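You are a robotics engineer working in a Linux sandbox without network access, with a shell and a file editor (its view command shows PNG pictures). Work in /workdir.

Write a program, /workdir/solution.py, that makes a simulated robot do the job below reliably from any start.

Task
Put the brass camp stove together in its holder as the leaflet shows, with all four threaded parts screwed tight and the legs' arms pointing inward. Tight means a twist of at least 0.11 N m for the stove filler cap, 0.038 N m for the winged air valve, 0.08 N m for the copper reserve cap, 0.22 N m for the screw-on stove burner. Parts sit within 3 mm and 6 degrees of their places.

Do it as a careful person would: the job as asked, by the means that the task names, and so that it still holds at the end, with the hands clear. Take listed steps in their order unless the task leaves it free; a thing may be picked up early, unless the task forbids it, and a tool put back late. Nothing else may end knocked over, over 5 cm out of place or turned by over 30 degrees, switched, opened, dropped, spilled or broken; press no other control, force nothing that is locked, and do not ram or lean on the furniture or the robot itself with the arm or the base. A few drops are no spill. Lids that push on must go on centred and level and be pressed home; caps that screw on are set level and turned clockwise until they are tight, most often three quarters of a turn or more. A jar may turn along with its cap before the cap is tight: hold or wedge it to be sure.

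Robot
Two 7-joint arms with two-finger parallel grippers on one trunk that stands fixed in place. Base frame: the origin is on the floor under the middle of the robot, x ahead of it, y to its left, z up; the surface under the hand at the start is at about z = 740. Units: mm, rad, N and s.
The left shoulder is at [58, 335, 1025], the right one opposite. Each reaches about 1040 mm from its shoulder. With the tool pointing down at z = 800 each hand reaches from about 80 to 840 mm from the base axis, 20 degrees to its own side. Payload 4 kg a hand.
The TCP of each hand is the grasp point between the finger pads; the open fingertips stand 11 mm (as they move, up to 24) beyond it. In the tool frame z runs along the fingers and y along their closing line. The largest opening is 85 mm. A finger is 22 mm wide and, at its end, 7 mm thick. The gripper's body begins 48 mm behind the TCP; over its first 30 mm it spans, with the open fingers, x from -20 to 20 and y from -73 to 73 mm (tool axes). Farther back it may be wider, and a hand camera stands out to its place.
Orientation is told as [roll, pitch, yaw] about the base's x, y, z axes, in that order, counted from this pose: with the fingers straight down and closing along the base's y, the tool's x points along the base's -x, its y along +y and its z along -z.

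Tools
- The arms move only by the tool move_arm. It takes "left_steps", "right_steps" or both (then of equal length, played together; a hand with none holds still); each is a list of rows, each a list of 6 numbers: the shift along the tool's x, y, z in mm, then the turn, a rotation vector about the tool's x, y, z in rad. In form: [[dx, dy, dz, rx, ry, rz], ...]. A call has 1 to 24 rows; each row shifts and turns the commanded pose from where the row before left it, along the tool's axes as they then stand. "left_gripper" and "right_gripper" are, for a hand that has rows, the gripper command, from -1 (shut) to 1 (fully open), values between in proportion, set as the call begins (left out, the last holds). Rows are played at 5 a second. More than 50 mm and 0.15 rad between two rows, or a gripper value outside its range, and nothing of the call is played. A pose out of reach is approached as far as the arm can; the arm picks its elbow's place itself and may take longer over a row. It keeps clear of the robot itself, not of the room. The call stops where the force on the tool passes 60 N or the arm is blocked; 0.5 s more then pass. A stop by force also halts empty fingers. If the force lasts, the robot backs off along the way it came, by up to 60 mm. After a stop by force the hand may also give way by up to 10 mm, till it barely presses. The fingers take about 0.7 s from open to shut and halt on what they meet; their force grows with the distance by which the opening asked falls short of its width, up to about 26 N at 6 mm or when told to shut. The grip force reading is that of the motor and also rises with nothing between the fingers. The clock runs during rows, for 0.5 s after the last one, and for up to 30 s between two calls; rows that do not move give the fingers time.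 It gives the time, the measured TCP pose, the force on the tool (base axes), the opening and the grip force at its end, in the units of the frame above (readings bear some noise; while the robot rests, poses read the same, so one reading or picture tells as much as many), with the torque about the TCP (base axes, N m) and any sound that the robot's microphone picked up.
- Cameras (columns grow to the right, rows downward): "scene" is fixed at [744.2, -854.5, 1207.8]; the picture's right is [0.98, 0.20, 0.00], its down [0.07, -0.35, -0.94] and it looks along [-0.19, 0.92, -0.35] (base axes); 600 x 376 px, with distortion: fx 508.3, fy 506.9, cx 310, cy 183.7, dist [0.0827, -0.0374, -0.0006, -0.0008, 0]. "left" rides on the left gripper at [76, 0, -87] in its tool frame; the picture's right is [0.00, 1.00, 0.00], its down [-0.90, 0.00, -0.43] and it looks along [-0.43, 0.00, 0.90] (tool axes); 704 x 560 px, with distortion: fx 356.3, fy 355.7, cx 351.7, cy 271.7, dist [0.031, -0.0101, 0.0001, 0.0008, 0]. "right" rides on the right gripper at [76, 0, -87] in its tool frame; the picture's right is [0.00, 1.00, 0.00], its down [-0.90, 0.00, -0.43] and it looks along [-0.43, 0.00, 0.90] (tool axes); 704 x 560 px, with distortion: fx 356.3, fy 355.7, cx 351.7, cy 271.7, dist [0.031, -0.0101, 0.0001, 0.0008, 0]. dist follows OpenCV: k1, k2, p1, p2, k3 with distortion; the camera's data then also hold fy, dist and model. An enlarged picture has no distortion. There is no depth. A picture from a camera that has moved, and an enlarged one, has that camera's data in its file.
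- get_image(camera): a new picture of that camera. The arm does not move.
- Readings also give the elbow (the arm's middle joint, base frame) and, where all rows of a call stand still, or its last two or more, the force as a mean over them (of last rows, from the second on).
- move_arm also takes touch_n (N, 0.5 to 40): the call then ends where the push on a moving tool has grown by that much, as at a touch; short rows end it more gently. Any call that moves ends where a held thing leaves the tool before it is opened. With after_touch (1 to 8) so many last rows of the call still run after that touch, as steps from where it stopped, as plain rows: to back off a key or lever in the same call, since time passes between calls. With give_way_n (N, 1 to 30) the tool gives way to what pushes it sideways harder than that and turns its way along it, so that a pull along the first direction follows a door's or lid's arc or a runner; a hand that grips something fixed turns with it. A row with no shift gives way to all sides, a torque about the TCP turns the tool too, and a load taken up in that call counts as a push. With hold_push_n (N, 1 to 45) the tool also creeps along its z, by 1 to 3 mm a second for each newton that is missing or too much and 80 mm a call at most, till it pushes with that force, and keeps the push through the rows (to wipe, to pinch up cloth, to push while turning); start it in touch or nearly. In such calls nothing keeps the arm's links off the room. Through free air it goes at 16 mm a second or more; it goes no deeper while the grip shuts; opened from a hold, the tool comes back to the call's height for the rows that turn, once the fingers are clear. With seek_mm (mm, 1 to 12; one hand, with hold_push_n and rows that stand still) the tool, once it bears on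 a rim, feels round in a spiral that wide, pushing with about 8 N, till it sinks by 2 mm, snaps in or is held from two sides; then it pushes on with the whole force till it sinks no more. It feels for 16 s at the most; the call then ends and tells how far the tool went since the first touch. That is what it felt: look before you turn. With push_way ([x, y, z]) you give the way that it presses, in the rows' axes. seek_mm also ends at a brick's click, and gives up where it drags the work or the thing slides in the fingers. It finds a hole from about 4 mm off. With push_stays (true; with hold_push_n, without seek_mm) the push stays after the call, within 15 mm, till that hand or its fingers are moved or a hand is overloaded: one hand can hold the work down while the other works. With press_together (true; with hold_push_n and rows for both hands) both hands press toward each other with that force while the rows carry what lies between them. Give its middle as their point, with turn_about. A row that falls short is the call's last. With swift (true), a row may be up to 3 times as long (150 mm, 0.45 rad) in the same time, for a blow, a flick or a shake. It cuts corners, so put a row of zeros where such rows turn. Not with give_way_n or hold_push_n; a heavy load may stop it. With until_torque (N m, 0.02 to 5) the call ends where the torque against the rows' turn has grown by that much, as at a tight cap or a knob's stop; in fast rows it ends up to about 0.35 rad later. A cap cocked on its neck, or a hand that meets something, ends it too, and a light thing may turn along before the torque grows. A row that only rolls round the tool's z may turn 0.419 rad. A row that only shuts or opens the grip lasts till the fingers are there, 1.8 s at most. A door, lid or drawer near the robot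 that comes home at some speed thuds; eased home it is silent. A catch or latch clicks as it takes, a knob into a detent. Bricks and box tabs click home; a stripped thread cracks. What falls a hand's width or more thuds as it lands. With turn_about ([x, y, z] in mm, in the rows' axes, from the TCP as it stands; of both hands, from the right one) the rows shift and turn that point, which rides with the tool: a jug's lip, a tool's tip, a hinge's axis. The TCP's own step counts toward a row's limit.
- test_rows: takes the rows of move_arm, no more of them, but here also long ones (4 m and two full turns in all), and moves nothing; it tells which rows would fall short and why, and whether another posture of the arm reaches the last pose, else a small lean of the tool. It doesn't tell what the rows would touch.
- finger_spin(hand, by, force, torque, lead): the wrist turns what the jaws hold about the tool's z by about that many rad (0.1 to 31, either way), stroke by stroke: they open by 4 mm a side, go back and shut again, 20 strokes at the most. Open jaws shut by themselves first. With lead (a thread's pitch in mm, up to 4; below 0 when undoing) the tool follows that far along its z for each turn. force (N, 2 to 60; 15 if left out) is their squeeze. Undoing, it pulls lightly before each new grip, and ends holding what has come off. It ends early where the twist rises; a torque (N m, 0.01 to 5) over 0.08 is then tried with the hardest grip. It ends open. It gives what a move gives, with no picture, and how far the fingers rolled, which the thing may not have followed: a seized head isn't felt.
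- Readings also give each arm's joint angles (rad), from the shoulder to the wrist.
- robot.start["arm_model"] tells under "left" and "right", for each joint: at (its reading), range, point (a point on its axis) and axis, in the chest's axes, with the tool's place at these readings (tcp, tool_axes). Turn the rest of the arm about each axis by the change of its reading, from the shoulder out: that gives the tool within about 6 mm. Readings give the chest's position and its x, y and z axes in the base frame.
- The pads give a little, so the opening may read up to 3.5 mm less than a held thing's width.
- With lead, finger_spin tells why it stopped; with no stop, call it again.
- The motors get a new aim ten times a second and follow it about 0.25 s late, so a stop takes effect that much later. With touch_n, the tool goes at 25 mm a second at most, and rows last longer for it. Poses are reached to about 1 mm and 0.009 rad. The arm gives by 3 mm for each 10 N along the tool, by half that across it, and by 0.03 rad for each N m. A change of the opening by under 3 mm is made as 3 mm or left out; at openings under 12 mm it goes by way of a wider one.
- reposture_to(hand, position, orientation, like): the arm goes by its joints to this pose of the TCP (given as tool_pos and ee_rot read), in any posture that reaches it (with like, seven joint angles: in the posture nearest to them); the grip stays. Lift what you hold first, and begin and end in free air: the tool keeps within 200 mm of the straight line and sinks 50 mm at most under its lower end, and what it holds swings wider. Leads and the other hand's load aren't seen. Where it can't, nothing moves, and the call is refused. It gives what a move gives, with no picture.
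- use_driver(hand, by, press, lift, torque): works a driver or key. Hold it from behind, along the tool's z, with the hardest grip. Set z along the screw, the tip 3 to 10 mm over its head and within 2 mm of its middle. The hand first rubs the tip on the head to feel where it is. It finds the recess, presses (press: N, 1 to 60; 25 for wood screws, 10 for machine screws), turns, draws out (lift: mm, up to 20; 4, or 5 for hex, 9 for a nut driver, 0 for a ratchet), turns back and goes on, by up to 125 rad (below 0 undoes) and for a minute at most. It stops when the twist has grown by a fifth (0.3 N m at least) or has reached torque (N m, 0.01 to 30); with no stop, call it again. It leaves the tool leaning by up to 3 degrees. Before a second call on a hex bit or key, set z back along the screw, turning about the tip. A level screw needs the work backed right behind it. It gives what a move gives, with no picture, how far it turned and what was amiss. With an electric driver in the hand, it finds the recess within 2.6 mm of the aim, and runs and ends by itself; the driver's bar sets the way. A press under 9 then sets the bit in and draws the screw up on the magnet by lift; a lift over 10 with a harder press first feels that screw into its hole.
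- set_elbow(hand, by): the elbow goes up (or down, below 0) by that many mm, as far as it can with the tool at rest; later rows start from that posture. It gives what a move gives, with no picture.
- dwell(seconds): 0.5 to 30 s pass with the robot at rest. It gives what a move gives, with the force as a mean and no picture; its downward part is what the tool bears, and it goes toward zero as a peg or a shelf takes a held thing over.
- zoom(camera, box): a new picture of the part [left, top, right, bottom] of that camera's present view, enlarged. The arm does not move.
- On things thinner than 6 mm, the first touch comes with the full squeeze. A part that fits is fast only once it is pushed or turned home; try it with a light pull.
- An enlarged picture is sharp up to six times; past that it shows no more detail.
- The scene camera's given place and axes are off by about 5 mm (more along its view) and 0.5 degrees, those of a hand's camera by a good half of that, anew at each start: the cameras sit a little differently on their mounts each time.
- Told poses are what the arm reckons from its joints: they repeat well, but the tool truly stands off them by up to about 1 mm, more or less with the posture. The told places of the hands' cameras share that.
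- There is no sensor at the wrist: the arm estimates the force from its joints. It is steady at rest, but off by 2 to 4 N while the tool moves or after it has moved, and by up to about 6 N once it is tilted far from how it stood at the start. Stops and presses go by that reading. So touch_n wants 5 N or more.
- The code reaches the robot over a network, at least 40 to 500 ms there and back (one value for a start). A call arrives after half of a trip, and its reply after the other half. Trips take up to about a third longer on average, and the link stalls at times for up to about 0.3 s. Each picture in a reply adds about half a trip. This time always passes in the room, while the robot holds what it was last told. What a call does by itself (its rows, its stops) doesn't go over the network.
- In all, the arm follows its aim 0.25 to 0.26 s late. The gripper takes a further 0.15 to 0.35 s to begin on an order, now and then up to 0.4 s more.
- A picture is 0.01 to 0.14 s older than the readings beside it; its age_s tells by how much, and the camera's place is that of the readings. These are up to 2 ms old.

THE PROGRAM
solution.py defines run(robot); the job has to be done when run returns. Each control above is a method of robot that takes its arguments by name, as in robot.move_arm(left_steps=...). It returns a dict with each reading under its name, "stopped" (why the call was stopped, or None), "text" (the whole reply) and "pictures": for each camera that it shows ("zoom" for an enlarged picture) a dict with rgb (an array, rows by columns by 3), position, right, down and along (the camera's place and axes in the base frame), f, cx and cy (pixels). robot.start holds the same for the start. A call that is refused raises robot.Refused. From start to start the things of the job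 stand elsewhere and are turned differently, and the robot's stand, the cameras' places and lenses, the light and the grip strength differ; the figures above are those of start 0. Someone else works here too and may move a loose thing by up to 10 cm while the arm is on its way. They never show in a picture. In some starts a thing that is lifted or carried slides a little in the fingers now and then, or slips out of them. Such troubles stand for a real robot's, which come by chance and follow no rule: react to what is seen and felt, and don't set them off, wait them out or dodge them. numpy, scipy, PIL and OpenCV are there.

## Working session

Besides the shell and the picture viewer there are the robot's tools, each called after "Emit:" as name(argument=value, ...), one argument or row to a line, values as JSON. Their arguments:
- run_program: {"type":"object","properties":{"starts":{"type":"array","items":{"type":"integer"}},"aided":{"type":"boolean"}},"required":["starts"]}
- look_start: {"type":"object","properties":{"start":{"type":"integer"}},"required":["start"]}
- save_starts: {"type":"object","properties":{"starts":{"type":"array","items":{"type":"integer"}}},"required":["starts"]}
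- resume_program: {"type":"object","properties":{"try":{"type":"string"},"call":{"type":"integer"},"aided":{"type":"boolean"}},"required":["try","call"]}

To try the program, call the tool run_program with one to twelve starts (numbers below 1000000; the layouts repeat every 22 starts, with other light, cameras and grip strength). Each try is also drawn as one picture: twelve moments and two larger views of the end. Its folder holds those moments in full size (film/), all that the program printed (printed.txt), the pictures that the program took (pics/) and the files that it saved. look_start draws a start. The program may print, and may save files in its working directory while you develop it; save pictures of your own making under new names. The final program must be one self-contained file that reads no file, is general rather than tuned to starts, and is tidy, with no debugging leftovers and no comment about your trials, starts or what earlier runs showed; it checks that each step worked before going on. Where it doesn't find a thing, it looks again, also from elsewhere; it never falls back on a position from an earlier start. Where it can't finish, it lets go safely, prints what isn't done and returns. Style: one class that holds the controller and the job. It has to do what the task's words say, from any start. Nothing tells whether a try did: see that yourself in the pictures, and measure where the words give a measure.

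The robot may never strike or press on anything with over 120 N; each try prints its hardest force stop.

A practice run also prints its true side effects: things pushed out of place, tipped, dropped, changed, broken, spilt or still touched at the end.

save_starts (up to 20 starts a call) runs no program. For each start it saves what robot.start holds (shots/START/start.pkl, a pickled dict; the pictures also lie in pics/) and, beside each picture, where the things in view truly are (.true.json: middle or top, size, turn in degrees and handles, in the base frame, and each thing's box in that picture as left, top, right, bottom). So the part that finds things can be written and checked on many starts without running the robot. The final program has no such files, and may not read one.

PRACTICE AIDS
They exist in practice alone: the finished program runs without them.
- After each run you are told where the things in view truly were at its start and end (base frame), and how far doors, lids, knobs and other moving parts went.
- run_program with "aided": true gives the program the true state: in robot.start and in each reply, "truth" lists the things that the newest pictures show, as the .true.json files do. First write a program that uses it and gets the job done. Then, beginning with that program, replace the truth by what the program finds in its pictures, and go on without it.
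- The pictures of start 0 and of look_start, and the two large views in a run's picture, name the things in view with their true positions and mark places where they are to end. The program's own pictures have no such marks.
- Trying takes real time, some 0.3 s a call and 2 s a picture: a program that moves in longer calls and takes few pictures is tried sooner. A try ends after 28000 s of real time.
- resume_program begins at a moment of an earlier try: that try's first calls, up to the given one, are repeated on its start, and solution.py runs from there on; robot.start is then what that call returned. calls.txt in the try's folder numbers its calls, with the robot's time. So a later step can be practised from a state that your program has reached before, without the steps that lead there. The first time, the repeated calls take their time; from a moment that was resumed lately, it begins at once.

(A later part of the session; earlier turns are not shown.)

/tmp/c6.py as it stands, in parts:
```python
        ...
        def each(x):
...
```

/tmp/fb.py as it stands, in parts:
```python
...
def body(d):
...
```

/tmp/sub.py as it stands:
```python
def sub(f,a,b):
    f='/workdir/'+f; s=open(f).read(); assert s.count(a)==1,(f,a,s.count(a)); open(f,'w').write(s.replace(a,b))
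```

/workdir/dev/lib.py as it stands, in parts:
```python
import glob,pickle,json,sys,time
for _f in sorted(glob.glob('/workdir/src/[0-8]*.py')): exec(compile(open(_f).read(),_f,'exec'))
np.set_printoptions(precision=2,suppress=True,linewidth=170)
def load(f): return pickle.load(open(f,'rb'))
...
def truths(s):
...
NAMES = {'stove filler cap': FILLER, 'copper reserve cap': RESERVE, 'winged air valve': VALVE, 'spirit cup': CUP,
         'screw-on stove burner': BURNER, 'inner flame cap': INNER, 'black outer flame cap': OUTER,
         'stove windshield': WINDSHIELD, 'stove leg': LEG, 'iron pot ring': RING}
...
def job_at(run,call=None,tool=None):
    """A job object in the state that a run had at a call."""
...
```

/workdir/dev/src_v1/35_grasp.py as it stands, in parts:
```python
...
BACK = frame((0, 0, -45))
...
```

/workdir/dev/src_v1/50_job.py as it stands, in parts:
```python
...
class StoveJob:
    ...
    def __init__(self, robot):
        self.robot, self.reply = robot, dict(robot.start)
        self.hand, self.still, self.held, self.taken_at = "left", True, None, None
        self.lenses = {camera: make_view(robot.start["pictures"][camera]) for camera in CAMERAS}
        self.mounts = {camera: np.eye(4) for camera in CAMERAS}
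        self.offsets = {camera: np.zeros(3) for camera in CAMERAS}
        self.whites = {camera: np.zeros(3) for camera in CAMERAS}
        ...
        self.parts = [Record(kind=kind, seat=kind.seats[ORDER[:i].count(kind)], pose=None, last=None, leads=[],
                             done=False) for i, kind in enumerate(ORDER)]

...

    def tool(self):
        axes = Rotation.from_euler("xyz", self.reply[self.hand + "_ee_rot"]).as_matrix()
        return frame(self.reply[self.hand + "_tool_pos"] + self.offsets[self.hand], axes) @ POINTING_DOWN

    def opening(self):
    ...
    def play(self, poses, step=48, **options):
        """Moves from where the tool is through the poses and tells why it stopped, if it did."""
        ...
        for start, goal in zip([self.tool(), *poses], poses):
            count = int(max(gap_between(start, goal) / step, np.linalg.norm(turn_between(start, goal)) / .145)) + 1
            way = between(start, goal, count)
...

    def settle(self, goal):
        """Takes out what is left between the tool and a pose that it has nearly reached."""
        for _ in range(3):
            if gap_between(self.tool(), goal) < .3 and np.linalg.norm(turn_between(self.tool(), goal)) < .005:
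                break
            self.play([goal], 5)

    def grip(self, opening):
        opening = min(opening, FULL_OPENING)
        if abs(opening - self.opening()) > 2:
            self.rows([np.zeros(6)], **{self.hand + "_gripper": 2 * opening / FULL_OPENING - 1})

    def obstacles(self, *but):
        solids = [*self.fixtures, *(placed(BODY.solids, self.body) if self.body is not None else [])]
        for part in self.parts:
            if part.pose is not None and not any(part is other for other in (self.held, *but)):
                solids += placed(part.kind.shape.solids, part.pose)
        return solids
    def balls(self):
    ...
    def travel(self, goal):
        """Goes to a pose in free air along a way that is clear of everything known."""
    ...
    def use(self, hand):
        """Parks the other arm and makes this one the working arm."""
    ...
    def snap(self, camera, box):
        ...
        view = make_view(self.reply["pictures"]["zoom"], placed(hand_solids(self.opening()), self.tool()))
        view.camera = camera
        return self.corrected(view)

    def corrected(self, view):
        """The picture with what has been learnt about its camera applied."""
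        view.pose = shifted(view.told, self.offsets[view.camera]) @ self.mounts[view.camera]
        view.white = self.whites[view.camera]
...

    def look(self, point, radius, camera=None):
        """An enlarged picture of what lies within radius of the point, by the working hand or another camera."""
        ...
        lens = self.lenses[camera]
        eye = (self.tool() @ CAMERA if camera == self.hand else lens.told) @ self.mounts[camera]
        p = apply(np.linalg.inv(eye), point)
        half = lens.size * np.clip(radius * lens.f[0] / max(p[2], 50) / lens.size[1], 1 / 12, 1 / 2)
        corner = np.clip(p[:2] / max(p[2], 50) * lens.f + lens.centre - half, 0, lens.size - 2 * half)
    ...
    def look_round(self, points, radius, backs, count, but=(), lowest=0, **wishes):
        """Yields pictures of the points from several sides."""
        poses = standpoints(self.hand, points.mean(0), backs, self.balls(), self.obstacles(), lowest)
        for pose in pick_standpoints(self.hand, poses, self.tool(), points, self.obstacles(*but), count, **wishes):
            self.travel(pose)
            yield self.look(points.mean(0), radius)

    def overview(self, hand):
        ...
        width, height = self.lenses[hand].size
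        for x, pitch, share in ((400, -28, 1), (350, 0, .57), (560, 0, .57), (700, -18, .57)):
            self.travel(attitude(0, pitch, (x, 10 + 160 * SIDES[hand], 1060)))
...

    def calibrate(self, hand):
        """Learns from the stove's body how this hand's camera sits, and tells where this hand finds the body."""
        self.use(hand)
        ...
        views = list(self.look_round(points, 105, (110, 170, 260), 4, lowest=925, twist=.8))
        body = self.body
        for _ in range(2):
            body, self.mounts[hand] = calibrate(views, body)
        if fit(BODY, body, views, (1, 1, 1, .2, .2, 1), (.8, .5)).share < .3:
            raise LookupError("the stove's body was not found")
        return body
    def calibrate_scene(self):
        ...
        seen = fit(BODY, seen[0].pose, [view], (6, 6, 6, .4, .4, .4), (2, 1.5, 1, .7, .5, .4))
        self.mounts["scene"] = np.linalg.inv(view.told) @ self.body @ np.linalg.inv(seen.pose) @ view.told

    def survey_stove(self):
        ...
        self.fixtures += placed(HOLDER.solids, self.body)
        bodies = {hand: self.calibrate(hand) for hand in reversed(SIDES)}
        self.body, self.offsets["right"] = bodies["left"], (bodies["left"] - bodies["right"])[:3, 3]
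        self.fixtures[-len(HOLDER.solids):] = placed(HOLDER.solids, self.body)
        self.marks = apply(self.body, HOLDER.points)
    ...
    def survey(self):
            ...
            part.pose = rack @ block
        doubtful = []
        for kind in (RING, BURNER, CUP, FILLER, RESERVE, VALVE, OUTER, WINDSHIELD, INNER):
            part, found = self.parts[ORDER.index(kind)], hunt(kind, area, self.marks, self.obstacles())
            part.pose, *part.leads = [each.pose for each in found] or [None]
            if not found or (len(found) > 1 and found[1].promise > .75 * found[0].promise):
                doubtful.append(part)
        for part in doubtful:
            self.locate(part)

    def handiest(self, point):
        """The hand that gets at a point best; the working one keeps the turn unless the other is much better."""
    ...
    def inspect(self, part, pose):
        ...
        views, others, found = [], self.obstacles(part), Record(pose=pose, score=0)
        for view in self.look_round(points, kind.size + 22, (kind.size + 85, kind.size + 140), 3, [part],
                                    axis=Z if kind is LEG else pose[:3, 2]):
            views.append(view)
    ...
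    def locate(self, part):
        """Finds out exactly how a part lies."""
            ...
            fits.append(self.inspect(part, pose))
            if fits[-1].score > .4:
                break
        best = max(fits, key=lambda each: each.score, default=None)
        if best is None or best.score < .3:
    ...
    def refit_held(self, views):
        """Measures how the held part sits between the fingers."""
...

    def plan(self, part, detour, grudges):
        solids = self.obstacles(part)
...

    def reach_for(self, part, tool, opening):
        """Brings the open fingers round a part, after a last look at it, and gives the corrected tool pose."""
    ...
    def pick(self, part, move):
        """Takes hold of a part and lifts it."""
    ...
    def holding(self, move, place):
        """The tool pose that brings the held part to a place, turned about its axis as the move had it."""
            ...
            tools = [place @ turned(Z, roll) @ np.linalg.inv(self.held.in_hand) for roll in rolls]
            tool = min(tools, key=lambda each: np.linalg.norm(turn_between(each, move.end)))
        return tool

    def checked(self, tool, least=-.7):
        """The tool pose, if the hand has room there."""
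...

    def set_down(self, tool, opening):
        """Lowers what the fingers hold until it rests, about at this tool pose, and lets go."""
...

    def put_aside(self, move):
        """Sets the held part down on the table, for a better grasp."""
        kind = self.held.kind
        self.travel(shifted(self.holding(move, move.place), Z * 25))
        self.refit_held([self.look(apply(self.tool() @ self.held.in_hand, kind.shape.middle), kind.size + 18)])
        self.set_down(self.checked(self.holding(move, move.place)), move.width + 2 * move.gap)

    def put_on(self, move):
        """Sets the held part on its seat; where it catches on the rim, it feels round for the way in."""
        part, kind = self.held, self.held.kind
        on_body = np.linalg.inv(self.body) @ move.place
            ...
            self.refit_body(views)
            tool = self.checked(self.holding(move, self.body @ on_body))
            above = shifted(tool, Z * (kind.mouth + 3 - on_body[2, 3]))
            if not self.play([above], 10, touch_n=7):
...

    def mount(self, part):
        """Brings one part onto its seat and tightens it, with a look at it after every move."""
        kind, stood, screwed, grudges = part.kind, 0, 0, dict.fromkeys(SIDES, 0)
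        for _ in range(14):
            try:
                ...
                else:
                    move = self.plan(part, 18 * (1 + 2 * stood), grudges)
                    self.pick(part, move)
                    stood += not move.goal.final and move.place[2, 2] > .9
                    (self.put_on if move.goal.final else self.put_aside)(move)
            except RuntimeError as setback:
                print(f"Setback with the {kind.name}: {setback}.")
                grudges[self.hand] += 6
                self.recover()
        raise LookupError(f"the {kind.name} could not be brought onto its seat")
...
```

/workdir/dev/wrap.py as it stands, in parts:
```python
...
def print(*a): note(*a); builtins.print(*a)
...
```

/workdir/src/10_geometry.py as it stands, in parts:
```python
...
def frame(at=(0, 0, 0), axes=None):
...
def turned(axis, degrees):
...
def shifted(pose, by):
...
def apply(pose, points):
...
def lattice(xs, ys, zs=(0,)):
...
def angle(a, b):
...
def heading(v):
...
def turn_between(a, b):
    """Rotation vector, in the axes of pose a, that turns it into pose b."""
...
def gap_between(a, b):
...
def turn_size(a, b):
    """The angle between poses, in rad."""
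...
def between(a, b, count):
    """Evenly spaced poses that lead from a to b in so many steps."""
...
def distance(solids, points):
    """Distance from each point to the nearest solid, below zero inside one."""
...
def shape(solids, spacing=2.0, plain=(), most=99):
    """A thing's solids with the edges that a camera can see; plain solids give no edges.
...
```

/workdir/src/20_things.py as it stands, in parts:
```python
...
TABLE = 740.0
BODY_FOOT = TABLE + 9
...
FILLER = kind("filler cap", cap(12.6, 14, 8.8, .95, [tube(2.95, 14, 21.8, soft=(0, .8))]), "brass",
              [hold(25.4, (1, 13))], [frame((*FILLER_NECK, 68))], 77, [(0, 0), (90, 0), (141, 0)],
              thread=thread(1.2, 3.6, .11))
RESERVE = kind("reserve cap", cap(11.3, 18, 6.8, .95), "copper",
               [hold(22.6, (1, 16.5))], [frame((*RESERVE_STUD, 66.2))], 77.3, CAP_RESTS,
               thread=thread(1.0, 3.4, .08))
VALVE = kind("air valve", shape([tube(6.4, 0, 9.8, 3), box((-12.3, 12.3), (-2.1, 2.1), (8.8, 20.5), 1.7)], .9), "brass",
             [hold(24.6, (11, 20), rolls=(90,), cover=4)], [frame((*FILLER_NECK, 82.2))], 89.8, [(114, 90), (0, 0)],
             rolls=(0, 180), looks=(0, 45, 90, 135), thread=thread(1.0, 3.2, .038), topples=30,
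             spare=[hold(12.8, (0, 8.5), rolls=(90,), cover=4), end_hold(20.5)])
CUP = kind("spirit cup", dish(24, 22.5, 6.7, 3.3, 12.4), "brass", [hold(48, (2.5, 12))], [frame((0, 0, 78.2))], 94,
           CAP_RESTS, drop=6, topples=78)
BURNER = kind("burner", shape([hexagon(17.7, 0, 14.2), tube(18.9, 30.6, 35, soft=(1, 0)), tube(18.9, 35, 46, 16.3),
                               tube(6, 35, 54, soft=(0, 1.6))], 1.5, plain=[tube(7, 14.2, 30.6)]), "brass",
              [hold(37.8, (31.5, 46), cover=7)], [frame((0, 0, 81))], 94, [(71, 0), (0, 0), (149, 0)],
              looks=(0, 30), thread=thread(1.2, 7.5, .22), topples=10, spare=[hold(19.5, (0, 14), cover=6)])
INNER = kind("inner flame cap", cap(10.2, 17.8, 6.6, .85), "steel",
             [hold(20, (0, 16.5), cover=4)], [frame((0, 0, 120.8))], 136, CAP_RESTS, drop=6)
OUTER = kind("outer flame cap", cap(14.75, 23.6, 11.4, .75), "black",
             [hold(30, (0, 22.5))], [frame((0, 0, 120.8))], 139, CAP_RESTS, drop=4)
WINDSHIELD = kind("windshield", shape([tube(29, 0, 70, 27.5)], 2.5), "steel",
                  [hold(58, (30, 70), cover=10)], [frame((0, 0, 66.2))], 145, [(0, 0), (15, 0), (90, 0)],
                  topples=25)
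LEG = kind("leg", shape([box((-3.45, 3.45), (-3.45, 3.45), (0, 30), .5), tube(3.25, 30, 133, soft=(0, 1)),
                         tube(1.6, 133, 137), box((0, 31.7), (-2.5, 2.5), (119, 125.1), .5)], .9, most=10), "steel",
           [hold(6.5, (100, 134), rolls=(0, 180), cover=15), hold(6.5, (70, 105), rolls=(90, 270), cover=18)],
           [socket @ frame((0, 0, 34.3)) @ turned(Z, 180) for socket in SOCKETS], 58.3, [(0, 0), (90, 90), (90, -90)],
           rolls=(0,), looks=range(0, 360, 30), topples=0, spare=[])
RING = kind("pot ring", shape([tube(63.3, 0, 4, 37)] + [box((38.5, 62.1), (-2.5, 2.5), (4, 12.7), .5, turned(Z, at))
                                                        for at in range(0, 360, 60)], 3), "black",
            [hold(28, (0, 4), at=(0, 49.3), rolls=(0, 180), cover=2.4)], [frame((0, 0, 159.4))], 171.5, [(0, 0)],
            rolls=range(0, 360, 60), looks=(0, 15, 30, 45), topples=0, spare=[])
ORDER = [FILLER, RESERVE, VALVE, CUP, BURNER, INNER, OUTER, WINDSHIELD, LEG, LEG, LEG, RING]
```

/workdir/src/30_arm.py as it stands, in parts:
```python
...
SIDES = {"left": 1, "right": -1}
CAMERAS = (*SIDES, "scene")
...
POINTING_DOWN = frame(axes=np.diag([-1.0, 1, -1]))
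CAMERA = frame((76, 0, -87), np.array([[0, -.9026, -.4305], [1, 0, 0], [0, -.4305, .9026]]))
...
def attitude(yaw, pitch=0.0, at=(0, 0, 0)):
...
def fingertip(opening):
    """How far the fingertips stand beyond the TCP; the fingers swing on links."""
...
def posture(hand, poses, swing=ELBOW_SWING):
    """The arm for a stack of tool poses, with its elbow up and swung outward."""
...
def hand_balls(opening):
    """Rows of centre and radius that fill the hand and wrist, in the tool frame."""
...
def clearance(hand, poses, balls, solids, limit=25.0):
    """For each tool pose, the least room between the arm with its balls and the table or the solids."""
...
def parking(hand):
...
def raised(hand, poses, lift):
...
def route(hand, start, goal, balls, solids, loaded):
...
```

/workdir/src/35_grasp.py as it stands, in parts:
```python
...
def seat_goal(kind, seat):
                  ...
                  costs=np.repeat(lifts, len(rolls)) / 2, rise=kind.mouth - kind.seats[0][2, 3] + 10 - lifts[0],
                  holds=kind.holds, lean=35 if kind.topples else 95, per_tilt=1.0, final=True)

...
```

```bash
cd /workdir; cat > /tmp/p4.py <<'E'
exec(open('/tmp/sub.py').read())
f='src/50_job.py'
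sub(f,'''        self.hand, self.still, self.held, self.taken_at = "left", True, None, None
''','''        self.hand, self.still, self.held, self.taken_at, self.aim = "left", True, None, None, np.eye(4)
''')
sub(f,'''        self.mounts = {camera: np.eye(4) for camera in CAMERAS}
''','''        self.mounts = {camera: np.linalg.inv(self.carrier(camera)) @ self.lenses[camera].pose for camera in CAMERAS}
''')
sub(f,'''                             done=False) for i, kind in enumerate(ORDER)]''','''                             failures=[], moves=0, done=False) for i, kind in enumerate(ORDER)]''')
sub(f,'''    def tool(self):
        axes = Rotation.from_euler("xyz", self.reply[self.hand + "_ee_rot"]).as_matrix()
        return frame(self.reply[self.hand + "_tool_pos"] + self.offsets[self.hand], axes) @ POINTING_DOWN
''','''    def carrier(self, camera):
        """The pose, as the robot tells it, of what a camera is fixed to: a hand's tool or the base."""
        if camera not in SIDES:
            return np.eye(4)
        axes = Rotation.from_euler("xyz", self.reply[camera + "_ee_rot"]).as_matrix()
        return frame(self.reply[camera + "_tool_pos"], axes) @ POINTING_DOWN

    def tool(self):
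        return shifted(self.carrier(self.hand), self.offsets[self.hand])
''')
sub(f,'np.linalg.norm(turn_between(start, goal)) / .145','turn_size(start, goal) / .146')
sub(f,'np.linalg.norm(turn_between(self.tool(), goal)) < .005','turn_size(self.tool(), goal) < .005')
sub(f,'np.linalg.norm(turn_between(each, move.end))','turn_size(each, move.end)')
sub(f,'''        for _ in range(3):
            way = route(self.hand, self.tool(), goal, self.balls(), self.obstacles())
            if way is None:
                raise RuntimeError("no clear way")
            self.play(way)
            if gap_between(self.tool(), goal) < 6 and np.linalg.norm(turn_between(self.tool(), goal)) < .04:
                return
            self.unwind()
        raise RuntimeError("the arm did not get there")

    def unwind(self):
        """Brings an arm that fell short back into the posture that the routes are planned for."""
        self.play([raised(self.hand, self.tool(), 1080)])
        goal = parking(self.hand)
''','''        self.aim = goal
        for attempt in range(3):
            joints = self.reply[self.hand + "_joint angles"]
            if attempt > bool(self.held) or (min(joints[1], joints[5]) < 0 and not self.held):
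                self.unwind()
            way = route(self.hand, self.tool(), goal, self.balls(), self.obstacles(), bool(self.held))
            if way is None:
                raise RuntimeError("there is no clear way")
            self.play(way)
            if gap_between(self.tool(), goal) < 6 and turn_size(self.tool(), goal) < .04:
                return
        raise RuntimeError("the arm did not get there")

    def unwind(self):
        """Brings an arm that is wound up back into the posture that the routes are planned for."""
        high = raised(self.hand, self.tool(), max(1080 - self.tool()[2, 3], 0))
        self.play(route(self.hand, self.tool(), high, self.balls(), self.obstacles(), False) or [high])
        goal = parking(self.hand)
''')
sub(f,'''        view.camera = camera
''','''        view.camera, view.carrier = camera, self.carrier(camera)
''')
sub(f,'shifted(view.told, self.offsets[view.camera])','shifted(view.carrier, self.offsets[view.camera])')
sub(f,'''        eye = (self.tool() @ CAMERA if camera == self.hand else lens.told) @ self.mounts[camera]
        p = apply(np.linalg.inv(eye), point)
''','''        p = apply(np.linalg.inv(self.carrier(camera) @ self.mounts[camera]), point - self.offsets[camera])
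''')
sub(f,'''        """Yields pictures of the points from several sides."""
        poses = standpoints(self.hand, points.mean(0), backs, self.balls(), self.obstacles(), lowest)
        for pose in pick_standpoints(self.hand, poses, self.tool(), points, self.obstacles(*but), count, **wishes):
            self.travel(pose)
            yield self.look(points.mean(0), radius)
''','''        """Yields pictures of the points from several sides; the hand stays above any part that is not yet found."""
        if any(part.pose is None for part in self.parts):
            lowest = max(lowest, TABLE + 135)
        poses = standpoints(self.hand, points.mean(0), backs, self.balls(), self.obstacles(), lowest)
        for pose in pick_standpoints(self.hand, poses, self.tool(), points, self.obstacles(*but), count + 2, **wishes):
            if count:
                try:
                    self.travel(pose)
                except RuntimeError:
                    continue
                count -= 1
                yield self.look(points.mean(0), radius)
''')
sub(f,'((400, -28, 1), (350, 0, .57), (560, 0, .57), (700, -18, .57))','((540, -28, 1), (420, 12, .57), (560, 0, .57), (700, -18, .57))')
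sub(f,'''    def calibrate(self, hand):''','''    def calibrate(self, hand, earlier):''')
sub(f,'''        """Learns from the stove's body how this hand's camera sits, and tells where this hand finds the body."""''','''        """Learns from the fingers and the stove's body how a hand's camera sits; tells where that hand finds the body."""''')
sub(f,'''        body = self.body
        for _ in range(2):
            body, self.mounts[hand] = calibrate(views, body)
''','''        body = self.body
        self.mounts[hand] = by_fingers = mount_by_fingers([self.lenses[hand], *earlier, *views], self.mounts[hand])
        for _ in range(2):
            body, self.mounts[hand] = calibrate([self.corrected(view) for view in views], body, by_fingers)
''')
sub(f,'''np.linalg.inv(view.told) @ self.body @ np.linalg.inv(seen.pose) @ view.told''','''self.body @ np.linalg.inv(seen.pose) @ view.pose''')
sub(f,'''        bodies = {hand: self.calibrate(hand) for hand in reversed(SIDES)}
        self.body, self.offsets["right"] = bodies["left"], (bodies["left"] - bodies["right"])[:3, 3]
''','''        bodies = {hand: self.calibrate(hand, [view for view in views if view.camera == hand]) for hand in reversed(SIDES)}
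        self.body = between(*bodies.values(), 2)[1]
        self.body[2, 3] = BODY_FOOT
        self.offsets.update({hand: (self.body - body)[:3, 3] for hand, body in bodies.items()})
''')
sub(f,'''        doubtful = []
        for kind in (RING, BURNER, CUP, FILLER, RESERVE, VALVE, OUTER, WINDSHIELD, INNER):
            part, found = self.parts[ORDER.index(kind)], hunt(kind, area, self.marks, self.obstacles())
            part.pose, *part.leads = [each.pose for each in found] or [None]
            if not found or (len(found) > 1 and found[1].promise > .75 * found[0].promise):
                doubtful.append(part)
        for part in doubtful:
            self.locate(part)
''','''        for kind in (RING, BURNER, CUP, WINDSHIELD, OUTER, INNER, VALVE, RESERVE, FILLER):
            part = self.parts[ORDER.index(kind)]
            part.leads = [each.pose for each in hunt(kind, area, self.marks, self.obstacles())]
            self.locate(part)
''')
sub(f,'''(kind.size + 85, kind.size + 140), 3, [part],
                                    axis=''','''kind.size + np.array([85, 130, 175]), 3, [part],
                                    axis=''')
sub(f,'''            if fits[-1].score > .4:
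                break
''','''            if max(each.score for each in fits) > (.48 if part.leads else .38):
                break
''')
s=open('/workdir/'+f).read()
a=s.index('    def plan(self'); b=s.index('    def reach_for(')
s=s[:a]+'''    def arms(self, part):
        """What the planning has to know of each arm: where it starts, what speaks against it and where it failed."""
        arms = []
        for hand in SIDES:
            failures = [pose for other, pose in part.failures if other == hand]
            start = self.tool() if hand == self.hand else attitude(0, 0, part.pose[:3, 3] + Z * 100)
            arms.append(Record(hand=hand, start=start, failures=failures, extra=8 * (hand != self.hand) + 4 * len(failures)))
        return arms

    def plan(self, part, solids, detour=18):
        """The next move of a part: onto its seat, else to where it can be taken better. None if there is none."""
        kind, arms, pose = part.kind, self.arms(part), grounded(part.kind, part.pose, self.fixtures)
        seat = seat_goal(kind, self.body @ part.seat)
        move = plan_move(arms, kind, pose, [(seat, 80 if pose[2, 2] > .8 else 34)], solids)
        spots = [] if move else free_spots(kind, self.body, self.marks, solids)
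        aside = [(aside_goal(arms, kind, spots, solids, detour), 400)] if len(spots) else []
        return move or plan_move(arms, kind, pose, [*aside, (seat, 400)], solids)

'''+s[b:]
a=s.index('    def put_aside('); b=s.index('    def put_on(')
s=s[:a]+'''    def put_aside(self, move):
        """Sets the held part down on the table, for a better grasp; as planned if it has turned too far in the hand."""
        kind = self.held.kind
        self.travel(shifted(move.end, Z * 28))
        self.refit_held([self.look(apply(self.tool() @ self.held.in_hand, kind.shape.middle), kind.size + 18)])
        tool = self.holding(move, move.place)
        fits = self.has_room(shifted(tool, Z * 3)) and posture(self.hand, tool[None]).slack[0] > 0
        self.set_down(tool if fits else move.end, move.width + 2 * move.gap)

'''+s[b:]
a=s.index('    def checked('); b=s.index('    def set_down(')
s=s[:a]+'''    def has_room(self, tool):
        return clearance(self.hand, tool[None], hand_balls(self.opening()), self.obstacles())[0] > -.7

'''+s[b:]
open('/workdir/'+f,'w').write(s)
sub(f,'''            tool = self.checked(self.holding(move, self.body @ on_body))
''','''            tool = self.holding(move, self.body @ on_body)
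            if not self.has_room(tool):
                raise RuntimeError("the hand has no room the way it holds it")
''')
sub(f,'''        kind, stood, screwed, grudges = part.kind, 0, 0, dict.fromkeys(SIDES, 0)
        for _ in range(14):''','''        kind, screwed = part.kind, 0
        for _ in range(18):''')
sub(f,'''                    move = self.plan(part, 18 * (1 + 2 * stood), grudges)
                    self.pick(part, move)
                    stood += not move.goal.final and move.place[2, 2] > .9
                    (self.put_on if move.goal.final else self.put_aside)(move)
''','''                    self.advance(part)
''')
sub(f,'''                grudges[self.hand] += 6
''','''                part.failures.append((self.hand, self.aim))
''')
sub(f,'''    def mount(self, part):''','''    def advance(self, part):
        """Moves a loose part onto its seat, or one step toward that."""
        move = self.plan(part, self.obstacles(part), 18 + 6 * part.moves)
        if move is None:
            raise RuntimeError("there is no way to take hold of it")
        self.pick(part, move)
        part.moves += 1
        (self.put_on if move.goal.final else self.put_aside)(move)

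    def mount(self, part):''')
sub('src/35_grasp.py','per_tilt=1.0, final=True','per_tilt=1.5, final=True')
E
python3 /tmp/p4.py; cat > /tmp/e4.py <<'E'
exec(open('/workdir/dev/lib.py').read())
for s in (3,5,7,9,12,13,14):
    S=load(f'/workdir/runs/024_start{s}/states.pkl'); st=S[sorted(S)[1]]; T={t['name']:t for t in truths(s)}
    o=[round(heading(st['body'][:3,0])),T['brass stove body']['yaw'],(np.array(T['brass stove body']['centre'])-st['body'][:3,3]).round(),(np.linalg.inv(st['body'])@[*T['brass stove body']['centre'],1]).round()]
    F=st['fixtures']
    o+=[(n[6:],T[n]['yaw']) for n in ('stove leaflet','stove frame board','stove burner board')]+[(round(heading(f['pose'][:3,0]))) for f in F if f['radius']>140]
    print(s,*o)
    for n,i in (('winged air valve',2),('screw-on stove burner',4),('copper reserve cap',1),('iron pot ring',11),('stove leg',8)):
        P=st['parts'][i]['pose']; t=T[n]
        print('    ',n,t['yaw'],t['tilt'],round(heading(P[:3,2])),round(heading(P[:3,0])),(np.linalg.inv(P)@[*t['centre'],1]).round(1)[:3])
E
python3 /tmp/e4.py
```

```text
3 -45 -45.0 [10.  1. 47.] [ 7.  7. 47.  1.] ('leaflet', -39.0) ('frame board', -43.0) ('burner board', -45.0) -38 52 -38 52 -43 -45
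     winged air valve -39.0 114 -131 -41 [ 0.3 -1.7  9.5]
     screw-on stove burner -173.0 63 11 61 [ 0.8 -0.4 26.9]
     copper reserve cap 1.0 0 148 0 [0.  0.6 8.9]
     iron pot ring -43.0 0 41 17 [1.  0.3 6.5]
     stove leg -133.0 2 14 47 [  17.3 -100.    68. ]Traceback (most recent call last):
  File "/tmp/e4.py", line 6, in <module>
    o+=[(n[6:],T[n]['yaw']) for n in ('stove leaflet','stove frame board','stove burner board')]+[(round(heading(f['pose'][:3,0]))) for f in F if f['radius']>140]
               ~^^^
KeyError: 'stove leaflet'
```

```bash
cd /workdir; cat > dev/sim.py <<'E'
"""sim.py LAYOUT[:SEED] ... : plans the whole job without a robot"""
exec(open('/workdir/dev/lib.py').read())
np.set_printoptions(precision=0)
RUN={**{s:f'024_start{s}' for s in (2,3,4,5,6,7,8,9,11,12,13,14)},1:'022_start1',0:'021_start0'}
for d in sorted(glob.glob('/workdir/runs/*/states.pkl')):
    r=d.split('/')[-2]
    if int(r[:3])>24:
        S=load(d); c=[c for c in sorted(S) if all(p['pose'] is not None for p in S[c]['parts'])]
        if c and c[0]<260: RUN[int(r.split('start')[1])%22]=(r,c[0])
def layout(s):
    if isinstance(RUN[s],tuple): job=job_at(*RUN[s])
    else:
        S=load(f'/workdir/runs/{RUN[s]}/states.pkl'); job=job_at(RUN[s],min(S))
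        for t in truths(s):
            k=NAMES.get(t['name'])
            if k and k is not LEG:
                p=job.parts[ORDER.index(k)]; c=np.array(t['centre'])
                if p.pose is None or np.linalg.norm(apply(p.pose,k.shape.middle)-c)>6 or abs(angle(p.pose[:3,2],Z)-t['tilt'])>12:
                    o=job.obstacles(p); C=[frame(c)@turned(Z,w)@turned(Y,t['tilt'])@turned(Z,90*(k is VALVE))@frame(-k.shape.middle) for w in range(0,360,10)]
                    p.pose=max(C,key=lambda P:distance(o,apply(P,k.shape.points[::5])).min())
    for p in job.parts: p.failures=[]; p.moves=0; p.done=False
    job.held=None; job.tools={h:parking(h) for h in SIDES}; job.tool=lambda:job.tools[job.hand]; job.T=0; job.rows_=0
    def travel(goal):
        job.aim=goal; t=time.time(); w=route(job.hand,job.tool(),goal,job.balls(),job.obstacles(),bool(job.held)); job.T+=time.time()-t
        if w is None: raise RuntimeError('no way'+(' loaded' if job.held else ''))
        job.way=np.array([job.tool(),*w]); job.rows_+=len(w); job.tools[job.hand]=goal
    job.travel=travel; job.look=lambda *a:None; job._open=60
    return job
def scatter(job,p,rng):
    k=p.kind; o=job.obstacles(p)
    while True:
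        a=rng.uniform(); at=a*p.pose[:3,3]+(1-a)*job.body[:3,3]+rng.normal(0,55,3); rest=k.rests[rng.integers(len(k.rests))]
        if k is WINDSHIELD and rest[0]==15: continue
        P=frame(ground(o,at[None])[0])@turned(Z,rng.uniform(0,360))@resting(k,*rest); pts=apply(P,k.shape.points)
        if distance(o,pts+Z*.5).min()>0 and np.ptp(ground(o,pts)[:,2])==0 and distance([Record(**{**vars(x),'bore':0}) for x in o],pts+Z).min()>0: p.pose=P; return
def look(job,p):
    k=p.kind; m=apply(p.pose,k.shape.middle); job.use(job.handiest(m))
    n=len(list(job.look_round(m+lattice((-.4,.4),(-.4,.4),[.2])*k.size,k.size+22,k.size+np.array([85,130,175]),2,[p],axis=Z if k is LEG else p.pose[:3,2])))
    return '' if n==2 else f'LOOKS{n} '
def do(job,p):
    k=p.kind; out=f'{k.name[:7]:7s} t{angle(p.pose[:3,2],Z):3.0f} '
    for i in range(7):
        out+=look(job,p); t=time.time(); q=p; m=job.plan(p,job.obstacles(p),18+6*p.moves)
        if m is None and hasattr(job,'make_room'):
            r=job.make_room(p)
            if r: out+=r; continue
        if m is None: p.pose=job.body@p.seat; return out+f'NOGRASP {time.time()-t:.0f}s',False
        out+=f"| {m.hand[0]} c{m.cost:.0f} w{m.width:.0f} g{m.gap} {angle(-m.tool[:3,2],Z):.0f}/{angle(-m.end[:3,2],Z):.0f}>{'S' if m.goal.final else round(angle(m.place[:3,2],Z))} {time.time()-t:.0f}s "
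        try:
            job.use(m.hand); job._open=m.width+2*m.gap; job.travel(m.tool@BACK); job._open=m.width
            p.in_hand=np.linalg.inv(m.end)@m.place; job.held=p; job.tools[job.hand]=shifted(m.tool,Z*32)
            job.travel(shifted(m.end,Z*(m.goal.rise if m.goal.final else 28))); out+=f'n{len(job.way)} h{job.way[:,2,3].max()-TABLE:.0f} '
            job.held=None; job.tools[job.hand]=m.end@BACK; job._open=m.width+2*m.gap; p.moves+=1
        except RuntimeError as e:
            out+=f'FAIL {e} '; p.failures.append((job.hand,job.aim))
            if job.held: job.held=None; job.tools[job.hand]=m.tool@BACK
            continue
        if m.goal.final:
            p.pose=job.body@p.seat; return out,True
        p.pose=m.place
        if angle(m.place[:3,2],Z)<=k.topples: p.pose=frame(ground(job.fixtures,m.place[None,:3,3])[0])@turned(Z,heading(m.place[:3,0]))
    p.pose=job.body@p.seat
    return out+'LOOP',False
if __name__=='__main__':
  for a in sys.argv[1:]:
    s,*seed=map(int,a.split(':')); job=layout(s); t=time.time(); rng=np.random.default_rng([s,*seed])
    for p in job.parts:
        if seed: scatter(job,p,rng)
        out,ok=do(job,p)
        if not ok or 'FAIL' in out or 'LOOKS' in out or (not seed and (out.count('|')>1 or ' g3' in out)): print(a,out,flush=True)
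    print(a,f'total {time.time()-t:.0f}s routes {job.T:.0f}s rows {job.rows_}',flush=True)
E
export OMP_NUM_THREADS=1 OPENBLAS_NUM_THREADS=1; (timeout 560 python3 dev/sim.py 3 4 5 7 8 0 9 > /tmp/o1 2>&1 &) ; timeout 560 python3 dev/sim.py 14 13 12 11 2 6 1 > /tmp/o2 2>&1; sleep 15; cat /tmp/o1 /tmp/o2
```

```text
3 air val t114 | l c93 w25 g6 1/1>114 5s n5 h80 | l c96 w25 g6 1/1>114 4s n2 h69 | l c102 w25 g6 1/1>114 4s n2 h69 | l c108 w25 g6 1/1>114 4s n2 h69 | l c114 w25 g6 1/1>114 4s n2 h69 | l c120 w25 g6 1/1>114 4s n2 h69 | l c126 w25 g6 1/1>114 4s n2 h69 LOOP
3 burner  t 64 | l c64 w38 g6 27/52>2 9s n30 h186 | l c16 w38 g6 0/0>S 0s n18 h193 
3 total 59s routes 5s rows 660
4 air val t117 | r c96 w25 g6 4/6>114 3s n28 h85 | r c96 w25 g6 1/1>114 5s n2 h69 | r c102 w25 g6 1/1>114 5s n2 h69 | r c108 w25 g6 1/1>114 5s n2 h69 | r c114 w25 g6 1/1>114 5s n2 h69 | r c120 w25 g6 1/1>114 4s n2 h69 | r c126 w25 g6 1/1>114 4s n2 h69 LOOP
4 burner  t 71 NOGRASP 2s
4 outer f t  2 | l c17 w30 g6 2/0>S 0s FAIL no way | l c26 w30 g6 2/0>S 1s n13 h203 
4 leg     t  0 | l c26 w6 g6 5/5>S 1s FAIL no way | l c37 w6 g6 10/10>S 1s n32 h257 
4 leg     t  0 | r c27 w6 g6 0/0>S 0s FAIL no way | r c25 w6 g6 0/0>S 0s n22 h251 
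4 total 51s routes 9s rows 733
5 air val t103 | r c107 w13 g6 19/9>114 6s n8 h83 | r c99 w25 g6 1/1>114 5s n14 h81 | r c105 w25 g6 1/1>114 4s n2 h69 | r c111 w25 g6 1/1>114 4s n2 h69 | r c117 w25 g6 1/1>114 4s n2 h69 | r c123 w25 g6 1/1>114 4s n2 h69 | r c129 w25 g6 1/1>114 4s n2 h69 LOOP
5 spirit  t  1 | r c22 w48 g6 5/5>S 0s FAIL no way | l c23 w48 g6 1/0>S 0s FAIL no way loaded | l c19 w48 g6 1/0>S 0s FAIL no way | l c24 w48 g6 1/0>S 0s n19 h199 
5 burner  t 72 | l c80 w38 g6 29/38>8 9s n28 h195 | l c16 w38 g6 0/0>S 0s n16 h200 
5 leg     t  0 | l c17 w6 g6 0/0>S 0s FAIL no way | l c20 w6 g6 0/0>S 0s FAIL no way | r c26 w6 g6 0/0>S 0s n26 h245 
5 leg     t  0 | r c13 w6 g6 0/0>S 0s FAIL no way | r c18 w6 g6 0/0>S 0s n12 h212 
5 leg     t  0 | r c14 w6 g6 0/0>S 0s FAIL no way | r c18 w6 g6 0/0>S 0s n20 h257 
5 total 63s routes 19s rows 882
7 reserve t  6 | r c46 w23 g6 46/29>11 3s n20 h99 | l c21 w23 g6 0/0>S 0s n17 h169 
7 air val t108 | r c98 w13 g6 10/14>114 6s n20 h106 | r c99 w25 g6 9/9>114 4s n2 h71 | r c105 w25 g6 9/9>114 4s n2 h71 | r c111 w25 g6 9/9>114 4s n2 h71 | r c117 w25 g6 9/9>114 4s n2 h71 | r c123 w25 g6 9/9>114 4s n2 h71 | r c129 w25 g6 9/9>114 4s n2 h71 LOOP
7 spirit  t  1 | l c25 w48 g6 1/0>S 0s FAIL no way | l c21 w48 g6 1/0>S 0s n15 h175 
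7 burner  t 71 | r c36 w38 g6 36/35>0 3s n13 h100 | l c32 w38 g6 5/5>S 0s n15 h189 
7 outer f t  4 | r c49 w30 g6 48/34>11 3s n29 h130 | l c27 w30 g6 5/5>S 1s n14 h200 
7 leg     t  0 | l c31 w6 g6 10/10>S 1s FAIL no way | l c50 w6 g6 15/15>S 0s n30 h245 
7 leg     t  0 | l c14 w6 g6 0/0>S 0s FAIL no way | l c20 w6 g6 0/0>S 0s n11 h222 
7 leg     t  0 | r c39 w6 g6 10/10>S 0s FAIL no way | r c35 w6 g6 10/10>S 0s FAIL no way | l c48 w6 g6 15/15>S 0s FAIL no way | l c45 w6 g6 15/15>S 0s n18 h253 
7 total 57s routes 10s rows 974
8 air val t114 | r c93 w25 g6 1/1>114 3s n16 h82 | r c95 w25 g6 1/1>114 4s n6 h69 | r c102 w25 g6 1/1>114 3s n2 h57 | r c108 w25 g6 1/1>114 4s n2 h57 | r c114 w25 g6 1/1>114 3s n2 h57 | r c120 w25 g6 1/1>114 3s n2 h57 | r c126 w25 g6 1/1>114 4s n2 h57 LOOP
8 burner  t 73 | r c57 w38 g3 44/30>0 9s n12 h96 | r c18 w38 g6 0/0>S 0s n15 h198 
8 leg     t  0 | l c14 w6 g6 0/0>S 0s FAIL no way | l c18 w6 g6 0/0>S 0s n22 h257 
8 total 43s routes 5s rows 732
Traceback (most recent call last):
  File "/workdir/dev/sim.py", line 69, in <module>
    out,ok=do(job,p)
           ~~^^^^^^^
  File "/workdir/dev/sim.py", line 43, in do
    out+=look(job,p); t=time.time(); q=p; m=job.plan(p,job.obstacles(p),18+6*p.moves)
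                                            ~~~~~~~~^^^^^^^^^^^^^^^^^^^^^^^^^^^^^^^^^
  File "/workdir/src/50_job.py", line 340, in plan
    spots = [] if move else free_spots(kind, self.body, self.marks, solids)
                            ~~~~~~~~~~^^^^^^^^^^^^^^^^^^^^^^^^^^^^^^^^^^^^^
  File "/workdir/src/35_grasp.py", line 159, in free_spots
    spots = spots[(beyond(marks, spots) < -12) & (distance(solids, spots + Z * 10) > 8)]
                   ~~~~~~^^^^^^^^^^^^^^
  File "/workdir/src/40_vision.py", line 432, in beyond
    walls = spatial.ConvexHull(corners[:, :2]).equations
                               ~~~~~~~^^^^^^^
TypeError: list indices must be integers or slices, not tuple
14 reserve t 88 | r c77 w23 g6 3/51>34 6s n18 h122 | r c13 w23 g6 0/0>S 0s n16 h167 
14 air val t111 | r c96 w25 g6 6/9>114 5s n6 h70 | r c97 w25 g6 1/1>114 4s n2 h57 | r c103 w25 g6 1/1>114 4s n2 h57 | r c109 w25 g6 1/1>114 4s n2 h57 | r c115 w25 g6 1/1>114 4s n2 h57 | r c121 w25 g6 1/1>114 4s n2 h57 | r c127 w25 g6 1/1>114 4s n2 h57 LOOP
14 burner  t 71 | r c37 w38 g6 36/35>0 5s n11 h100 | r c16 w38 g6 0/0>S 0s n14 h198 
14 leg     t  0 | r c15 w6 g6 0/0>S 4s FAIL no way | r c20 w6 g6 0/0>S 0s FAIL no way | l c24 w6 g6 0/0>S 0s n43 h247 
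14 total 65s routes 6s rows 745
13 air val t109 | r c98 w13 g6 8/1>114 4s n12 h73 | r c96 w25 g6 1/1>114 5s n4 h57 | r c103 w25 g6 1/1>114 4s n4 h57 | r c108 w25 g6 1/1>114 4s n4 h57 | r c115 w25 g6 1/1>114 4s n4 h57 | r c120 w25 g6 1/1>114 4s n4 h57 | r c127 w25 g6 1/1>114 4s n4 h57 LOOP
13 spirit  t  0 | r c20 w48 g6 0/0>S 1s FAIL no way | r c23 w48 g6 0/0>S 1s n17 h160 
13 burner  t 73 | r c97 w38 g6 23/19>71 2s n20 h105 | r c43 w38 g6 36/35>0 5s n20 h100 | r c16 w38 g6 0/0>S 0s n14 h198 
13 leg     t  0 | l c14 w6 g6 0/0>S 0s FAIL no way | l c18 w6 g6 0/0>S 0s n20 h255 
13 total 53s routes 9s rows 795
12 air val t114 | r c96 w13 g6 9/9>114 6s n44 h112 | r c98 w25 g6 1/1>114 4s n2 h69 | r c101 w25 g6 1/1>114 4s n2 h69 | r c107 w25 g6 1/1>114 4s n2 h69 | r c113 w25 g6 1/1>114 4s n2 h69 | r c119 w25 g6 1/1>114 4s n2 h69 | r c125 w25 g6 1/1>114 4s n2 h69 LOOP
12 burner  t 73 | r c37 w38 g6 33/40>0 2s n11 h100 | r c16 w38 g6 0/0>S 0s n14 h198 
12 leg     t  0 | l c14 w6 g6 0/0>S 0s FAIL no way | l c19 w6 g6 0/0>S 0s n22 h257 
12 total 44s routes 5s rows 766
11 air val t115 NOGRASP 4s
11 spirit  t  0 | r c13 w48 g6 0/0>S 0s FAIL no way | r c17 w48 g6 0/0>S 0s FAIL no way | r c22 w48 g6 0/0>S 0s n19 h163 
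11 burner  t 71 NOGRASP 3s
11 leg     t  0 | r c32 w6 g6 10/10>S 1s FAIL no way loaded | l c43 w6 g6 10/10>S 1s FAIL no way | l c39 w6 g6 10/10>S 1s FAIL no way | l c60 w6 g6 10/10>S 1s FAIL no way | l c64 w6 g6 10/10>S 1s FAIL no way | r c69 w6 g6 10/10>S 1s FAIL no way loaded | r c70 w6 g6 25/25>S 1s n44 h280 
11 leg     t  0 | r c14 w6 g6 0/0>S 0s FAIL no way | r c18 w6 g6 0/0>S 0s n11 h222 
11 leg     t  0 | r c14 w6 g6 0/0>S 0s FAIL no way | r c18 w6 g6 0/0>S 0s n20 h256 
11 total 36s routes 16s rows 727
2 air val t104 | r c94 w25 g6 7/4>114 3s n11 h77 | r c96 w25 g6 1/1>114 4s n2 h69 | r c102 w25 g6 1/1>114 4s n2 h69 | r c108 w25 g6 1/1>114 4s n2 h69 | r c114 w25 g6 1/1>114 4s n2 h69 | r c120 w25 g6 1/1>114 4s n2 h69 | r c126 w25 g6 1/1>114 4s n2 h69 LOOP
2 leg     t  0 | r c15 w6 g6 0/0>S 0s FAIL no way | r c20 w6 g6 0/0>S 0s FAIL no way | l c24 w6 g6 0/0>S 0s FAIL no way | l c19 w6 g6 0/0>S 0s n27 h245 
2 total 39s routes 6s rows 770
6 air val t115 | l c92 w25 g6 2/1>114 3s n13 h70 | l c96 w25 g6 1/1>114 4s n2 h57 | l c102 w25 g6 1/1>114 4s n2 h57 | l c108 w25 g6 1/1>114 4s n2 h57 | l c114 w25 g6 1/1>114 4s n2 h57 | l c120 w25 g6 1/1>114 3s n2 h57 | l c126 w25 g6 1/1>114 3s n2 h57 LOOP
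6 burner  t109 | r c70 w38 g6 51/60>0 6s n25 h104 | r c18 w38 g6 0/0>S 0s n15 h189 
6 leg     t  0 | l c14 w6 g6 0/0>S 0s FAIL no way | l c18 w6 g6 0/0>S 0s n22 h257 
6 total 41s routes 6s rows 847
1 reserve t 86 | r c50 w23 g6 36/39>11 3s n16 h84 | r c13 w23 g6 0/0>S 0s n17 h166 
1 air val t114 | l c101 w13 g6 18/14>114 4s n21 h134 | l c96 w25 g6 1/1>114 3s n2 h57 | l c102 w25 g6 1/1>114 3s n2 h57 | l c108 w25 g6 1/1>114 3s n2 h57 | l c114 w25 g6 1/1>114 3s n2 h57 | l c120 w25 g6 1/1>114 3s n2 h57 | l c126 w25 g6 1/1>114 3s n2 h57 LOOP
1 burner  t 72 | l c40 w38 g6 32/40>0 4s n13 h101 | l c16 w38 g6 0/0>S 0s n15 h189 
1 outer f t 90 | r c41 w30 g6 35/44>11 3s n13 h84 | r c11 w30 g6 0/0>S 1s n15 h200 
1 leg     t  0 | l c23 w6 g6 0/0>S 0s FAIL no way | l c19 w6 g6 0/0>S 0s n27 h245 
1 total 46s routes 8s rows 965
```

```bash
cd /workdir; export OMP_NUM_THREADS=1 OPENBLAS_NUM_THREADS=1; sed -i "s/,0:'021_start0'}/}/" dev/sim.py; cat > /tmp/e5.py <<'E'
__name__='x'; exec(open('/workdir/dev/sim.py').read()); np.set_printoptions(precision=2)
job=layout(12); p=job.parts[2]; k=VALVE; S=job.obstacles(p); arms=job.arms(p); spots=free_spots(k,job.body,job.marks,S); G=aside_goal(arms,k,spots,S,18)
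tl=np.array([round(angle(P[:3,2],Z)) for P in G.poses]); print({t:G.costs[tl==t].min().round(1) for t in set(tl)})
p.pose=G.poses[tl==114][G.costs[tl==114].argmin()]; g=grips(k,k.holds[0])
for t in sorted(set(tl))[:4]:
    H=Record(**{**vars(G),'poses':G.poses[tl==t],'costs':G.costs[tl==t]*0})
    m=plan_move(arms,k,p.pose,[(H,400)],S)
    if m:
        T=np.linalg.inv(m.place)@m.end; i=np.argmin(abs(g.tools-T).sum((1,2)))
        print(t,m.hand,m.cost,angle(-m.tool[:3,2],Z),angle(-m.end[:3,2],Z),g.costs[i],apply(T,[0,0,fingertip(m.width)]),clearance(m.hand,np.array([m.tool,m.end,shifted(m.tool,4*Z)]),open_balls(m.width,6),S),approach_slack(m.hand,np.array([m.tool,m.end]),25))
    else: print(t,None)
# routes
job=layout(12)
for p in job.parts[:8]: p.pose=job.body@p.seat
p=job.parts[8]; look(job,p); m=job.plan(p,job.obstacles(p)); job.use(m.hand); job._open=m.width+12; a,b=job.tool(),m.tool@BACK
print(a,b,clearance(m.hand,np.array([a,b]),job.balls(),job.obstacles()),posture(m.hand,np.array([a,b])).slack)
E
python3 /tmp/e5.py
```

```text
{np.int64(0): np.float64(19.3), np.int64(8): np.float64(22.0), np.int64(15): np.float64(28.3), np.int64(114): np.float64(76.5), np.int64(22): np.float64(46.5), np.int64(23): np.float64(46.3)}
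0 None
8 None
15 None
22 right 43.98428744347804 49.0 42.50000000000001 16.52951102917903 [ 0.   -1.99  6.5 ] [1.13 1.78 5.13] [0.59 0.53]
[[ -0.38  -0.66  -0.64 417.22]
 [ -0.87   0.5    0.    86.4 ]
 [  0.32   0.56  -0.77 951.93]
 [  0.     0.     0.     1.  ]] [[ -0.73  -0.68  -0.   318.45]
 [ -0.68   0.73   0.    86.4 ]
 [ -0.     0.    -1.   921.52]
 [  0.     0.     0.     1.  ]] [25.   11.16] [0.16 0.65]
```

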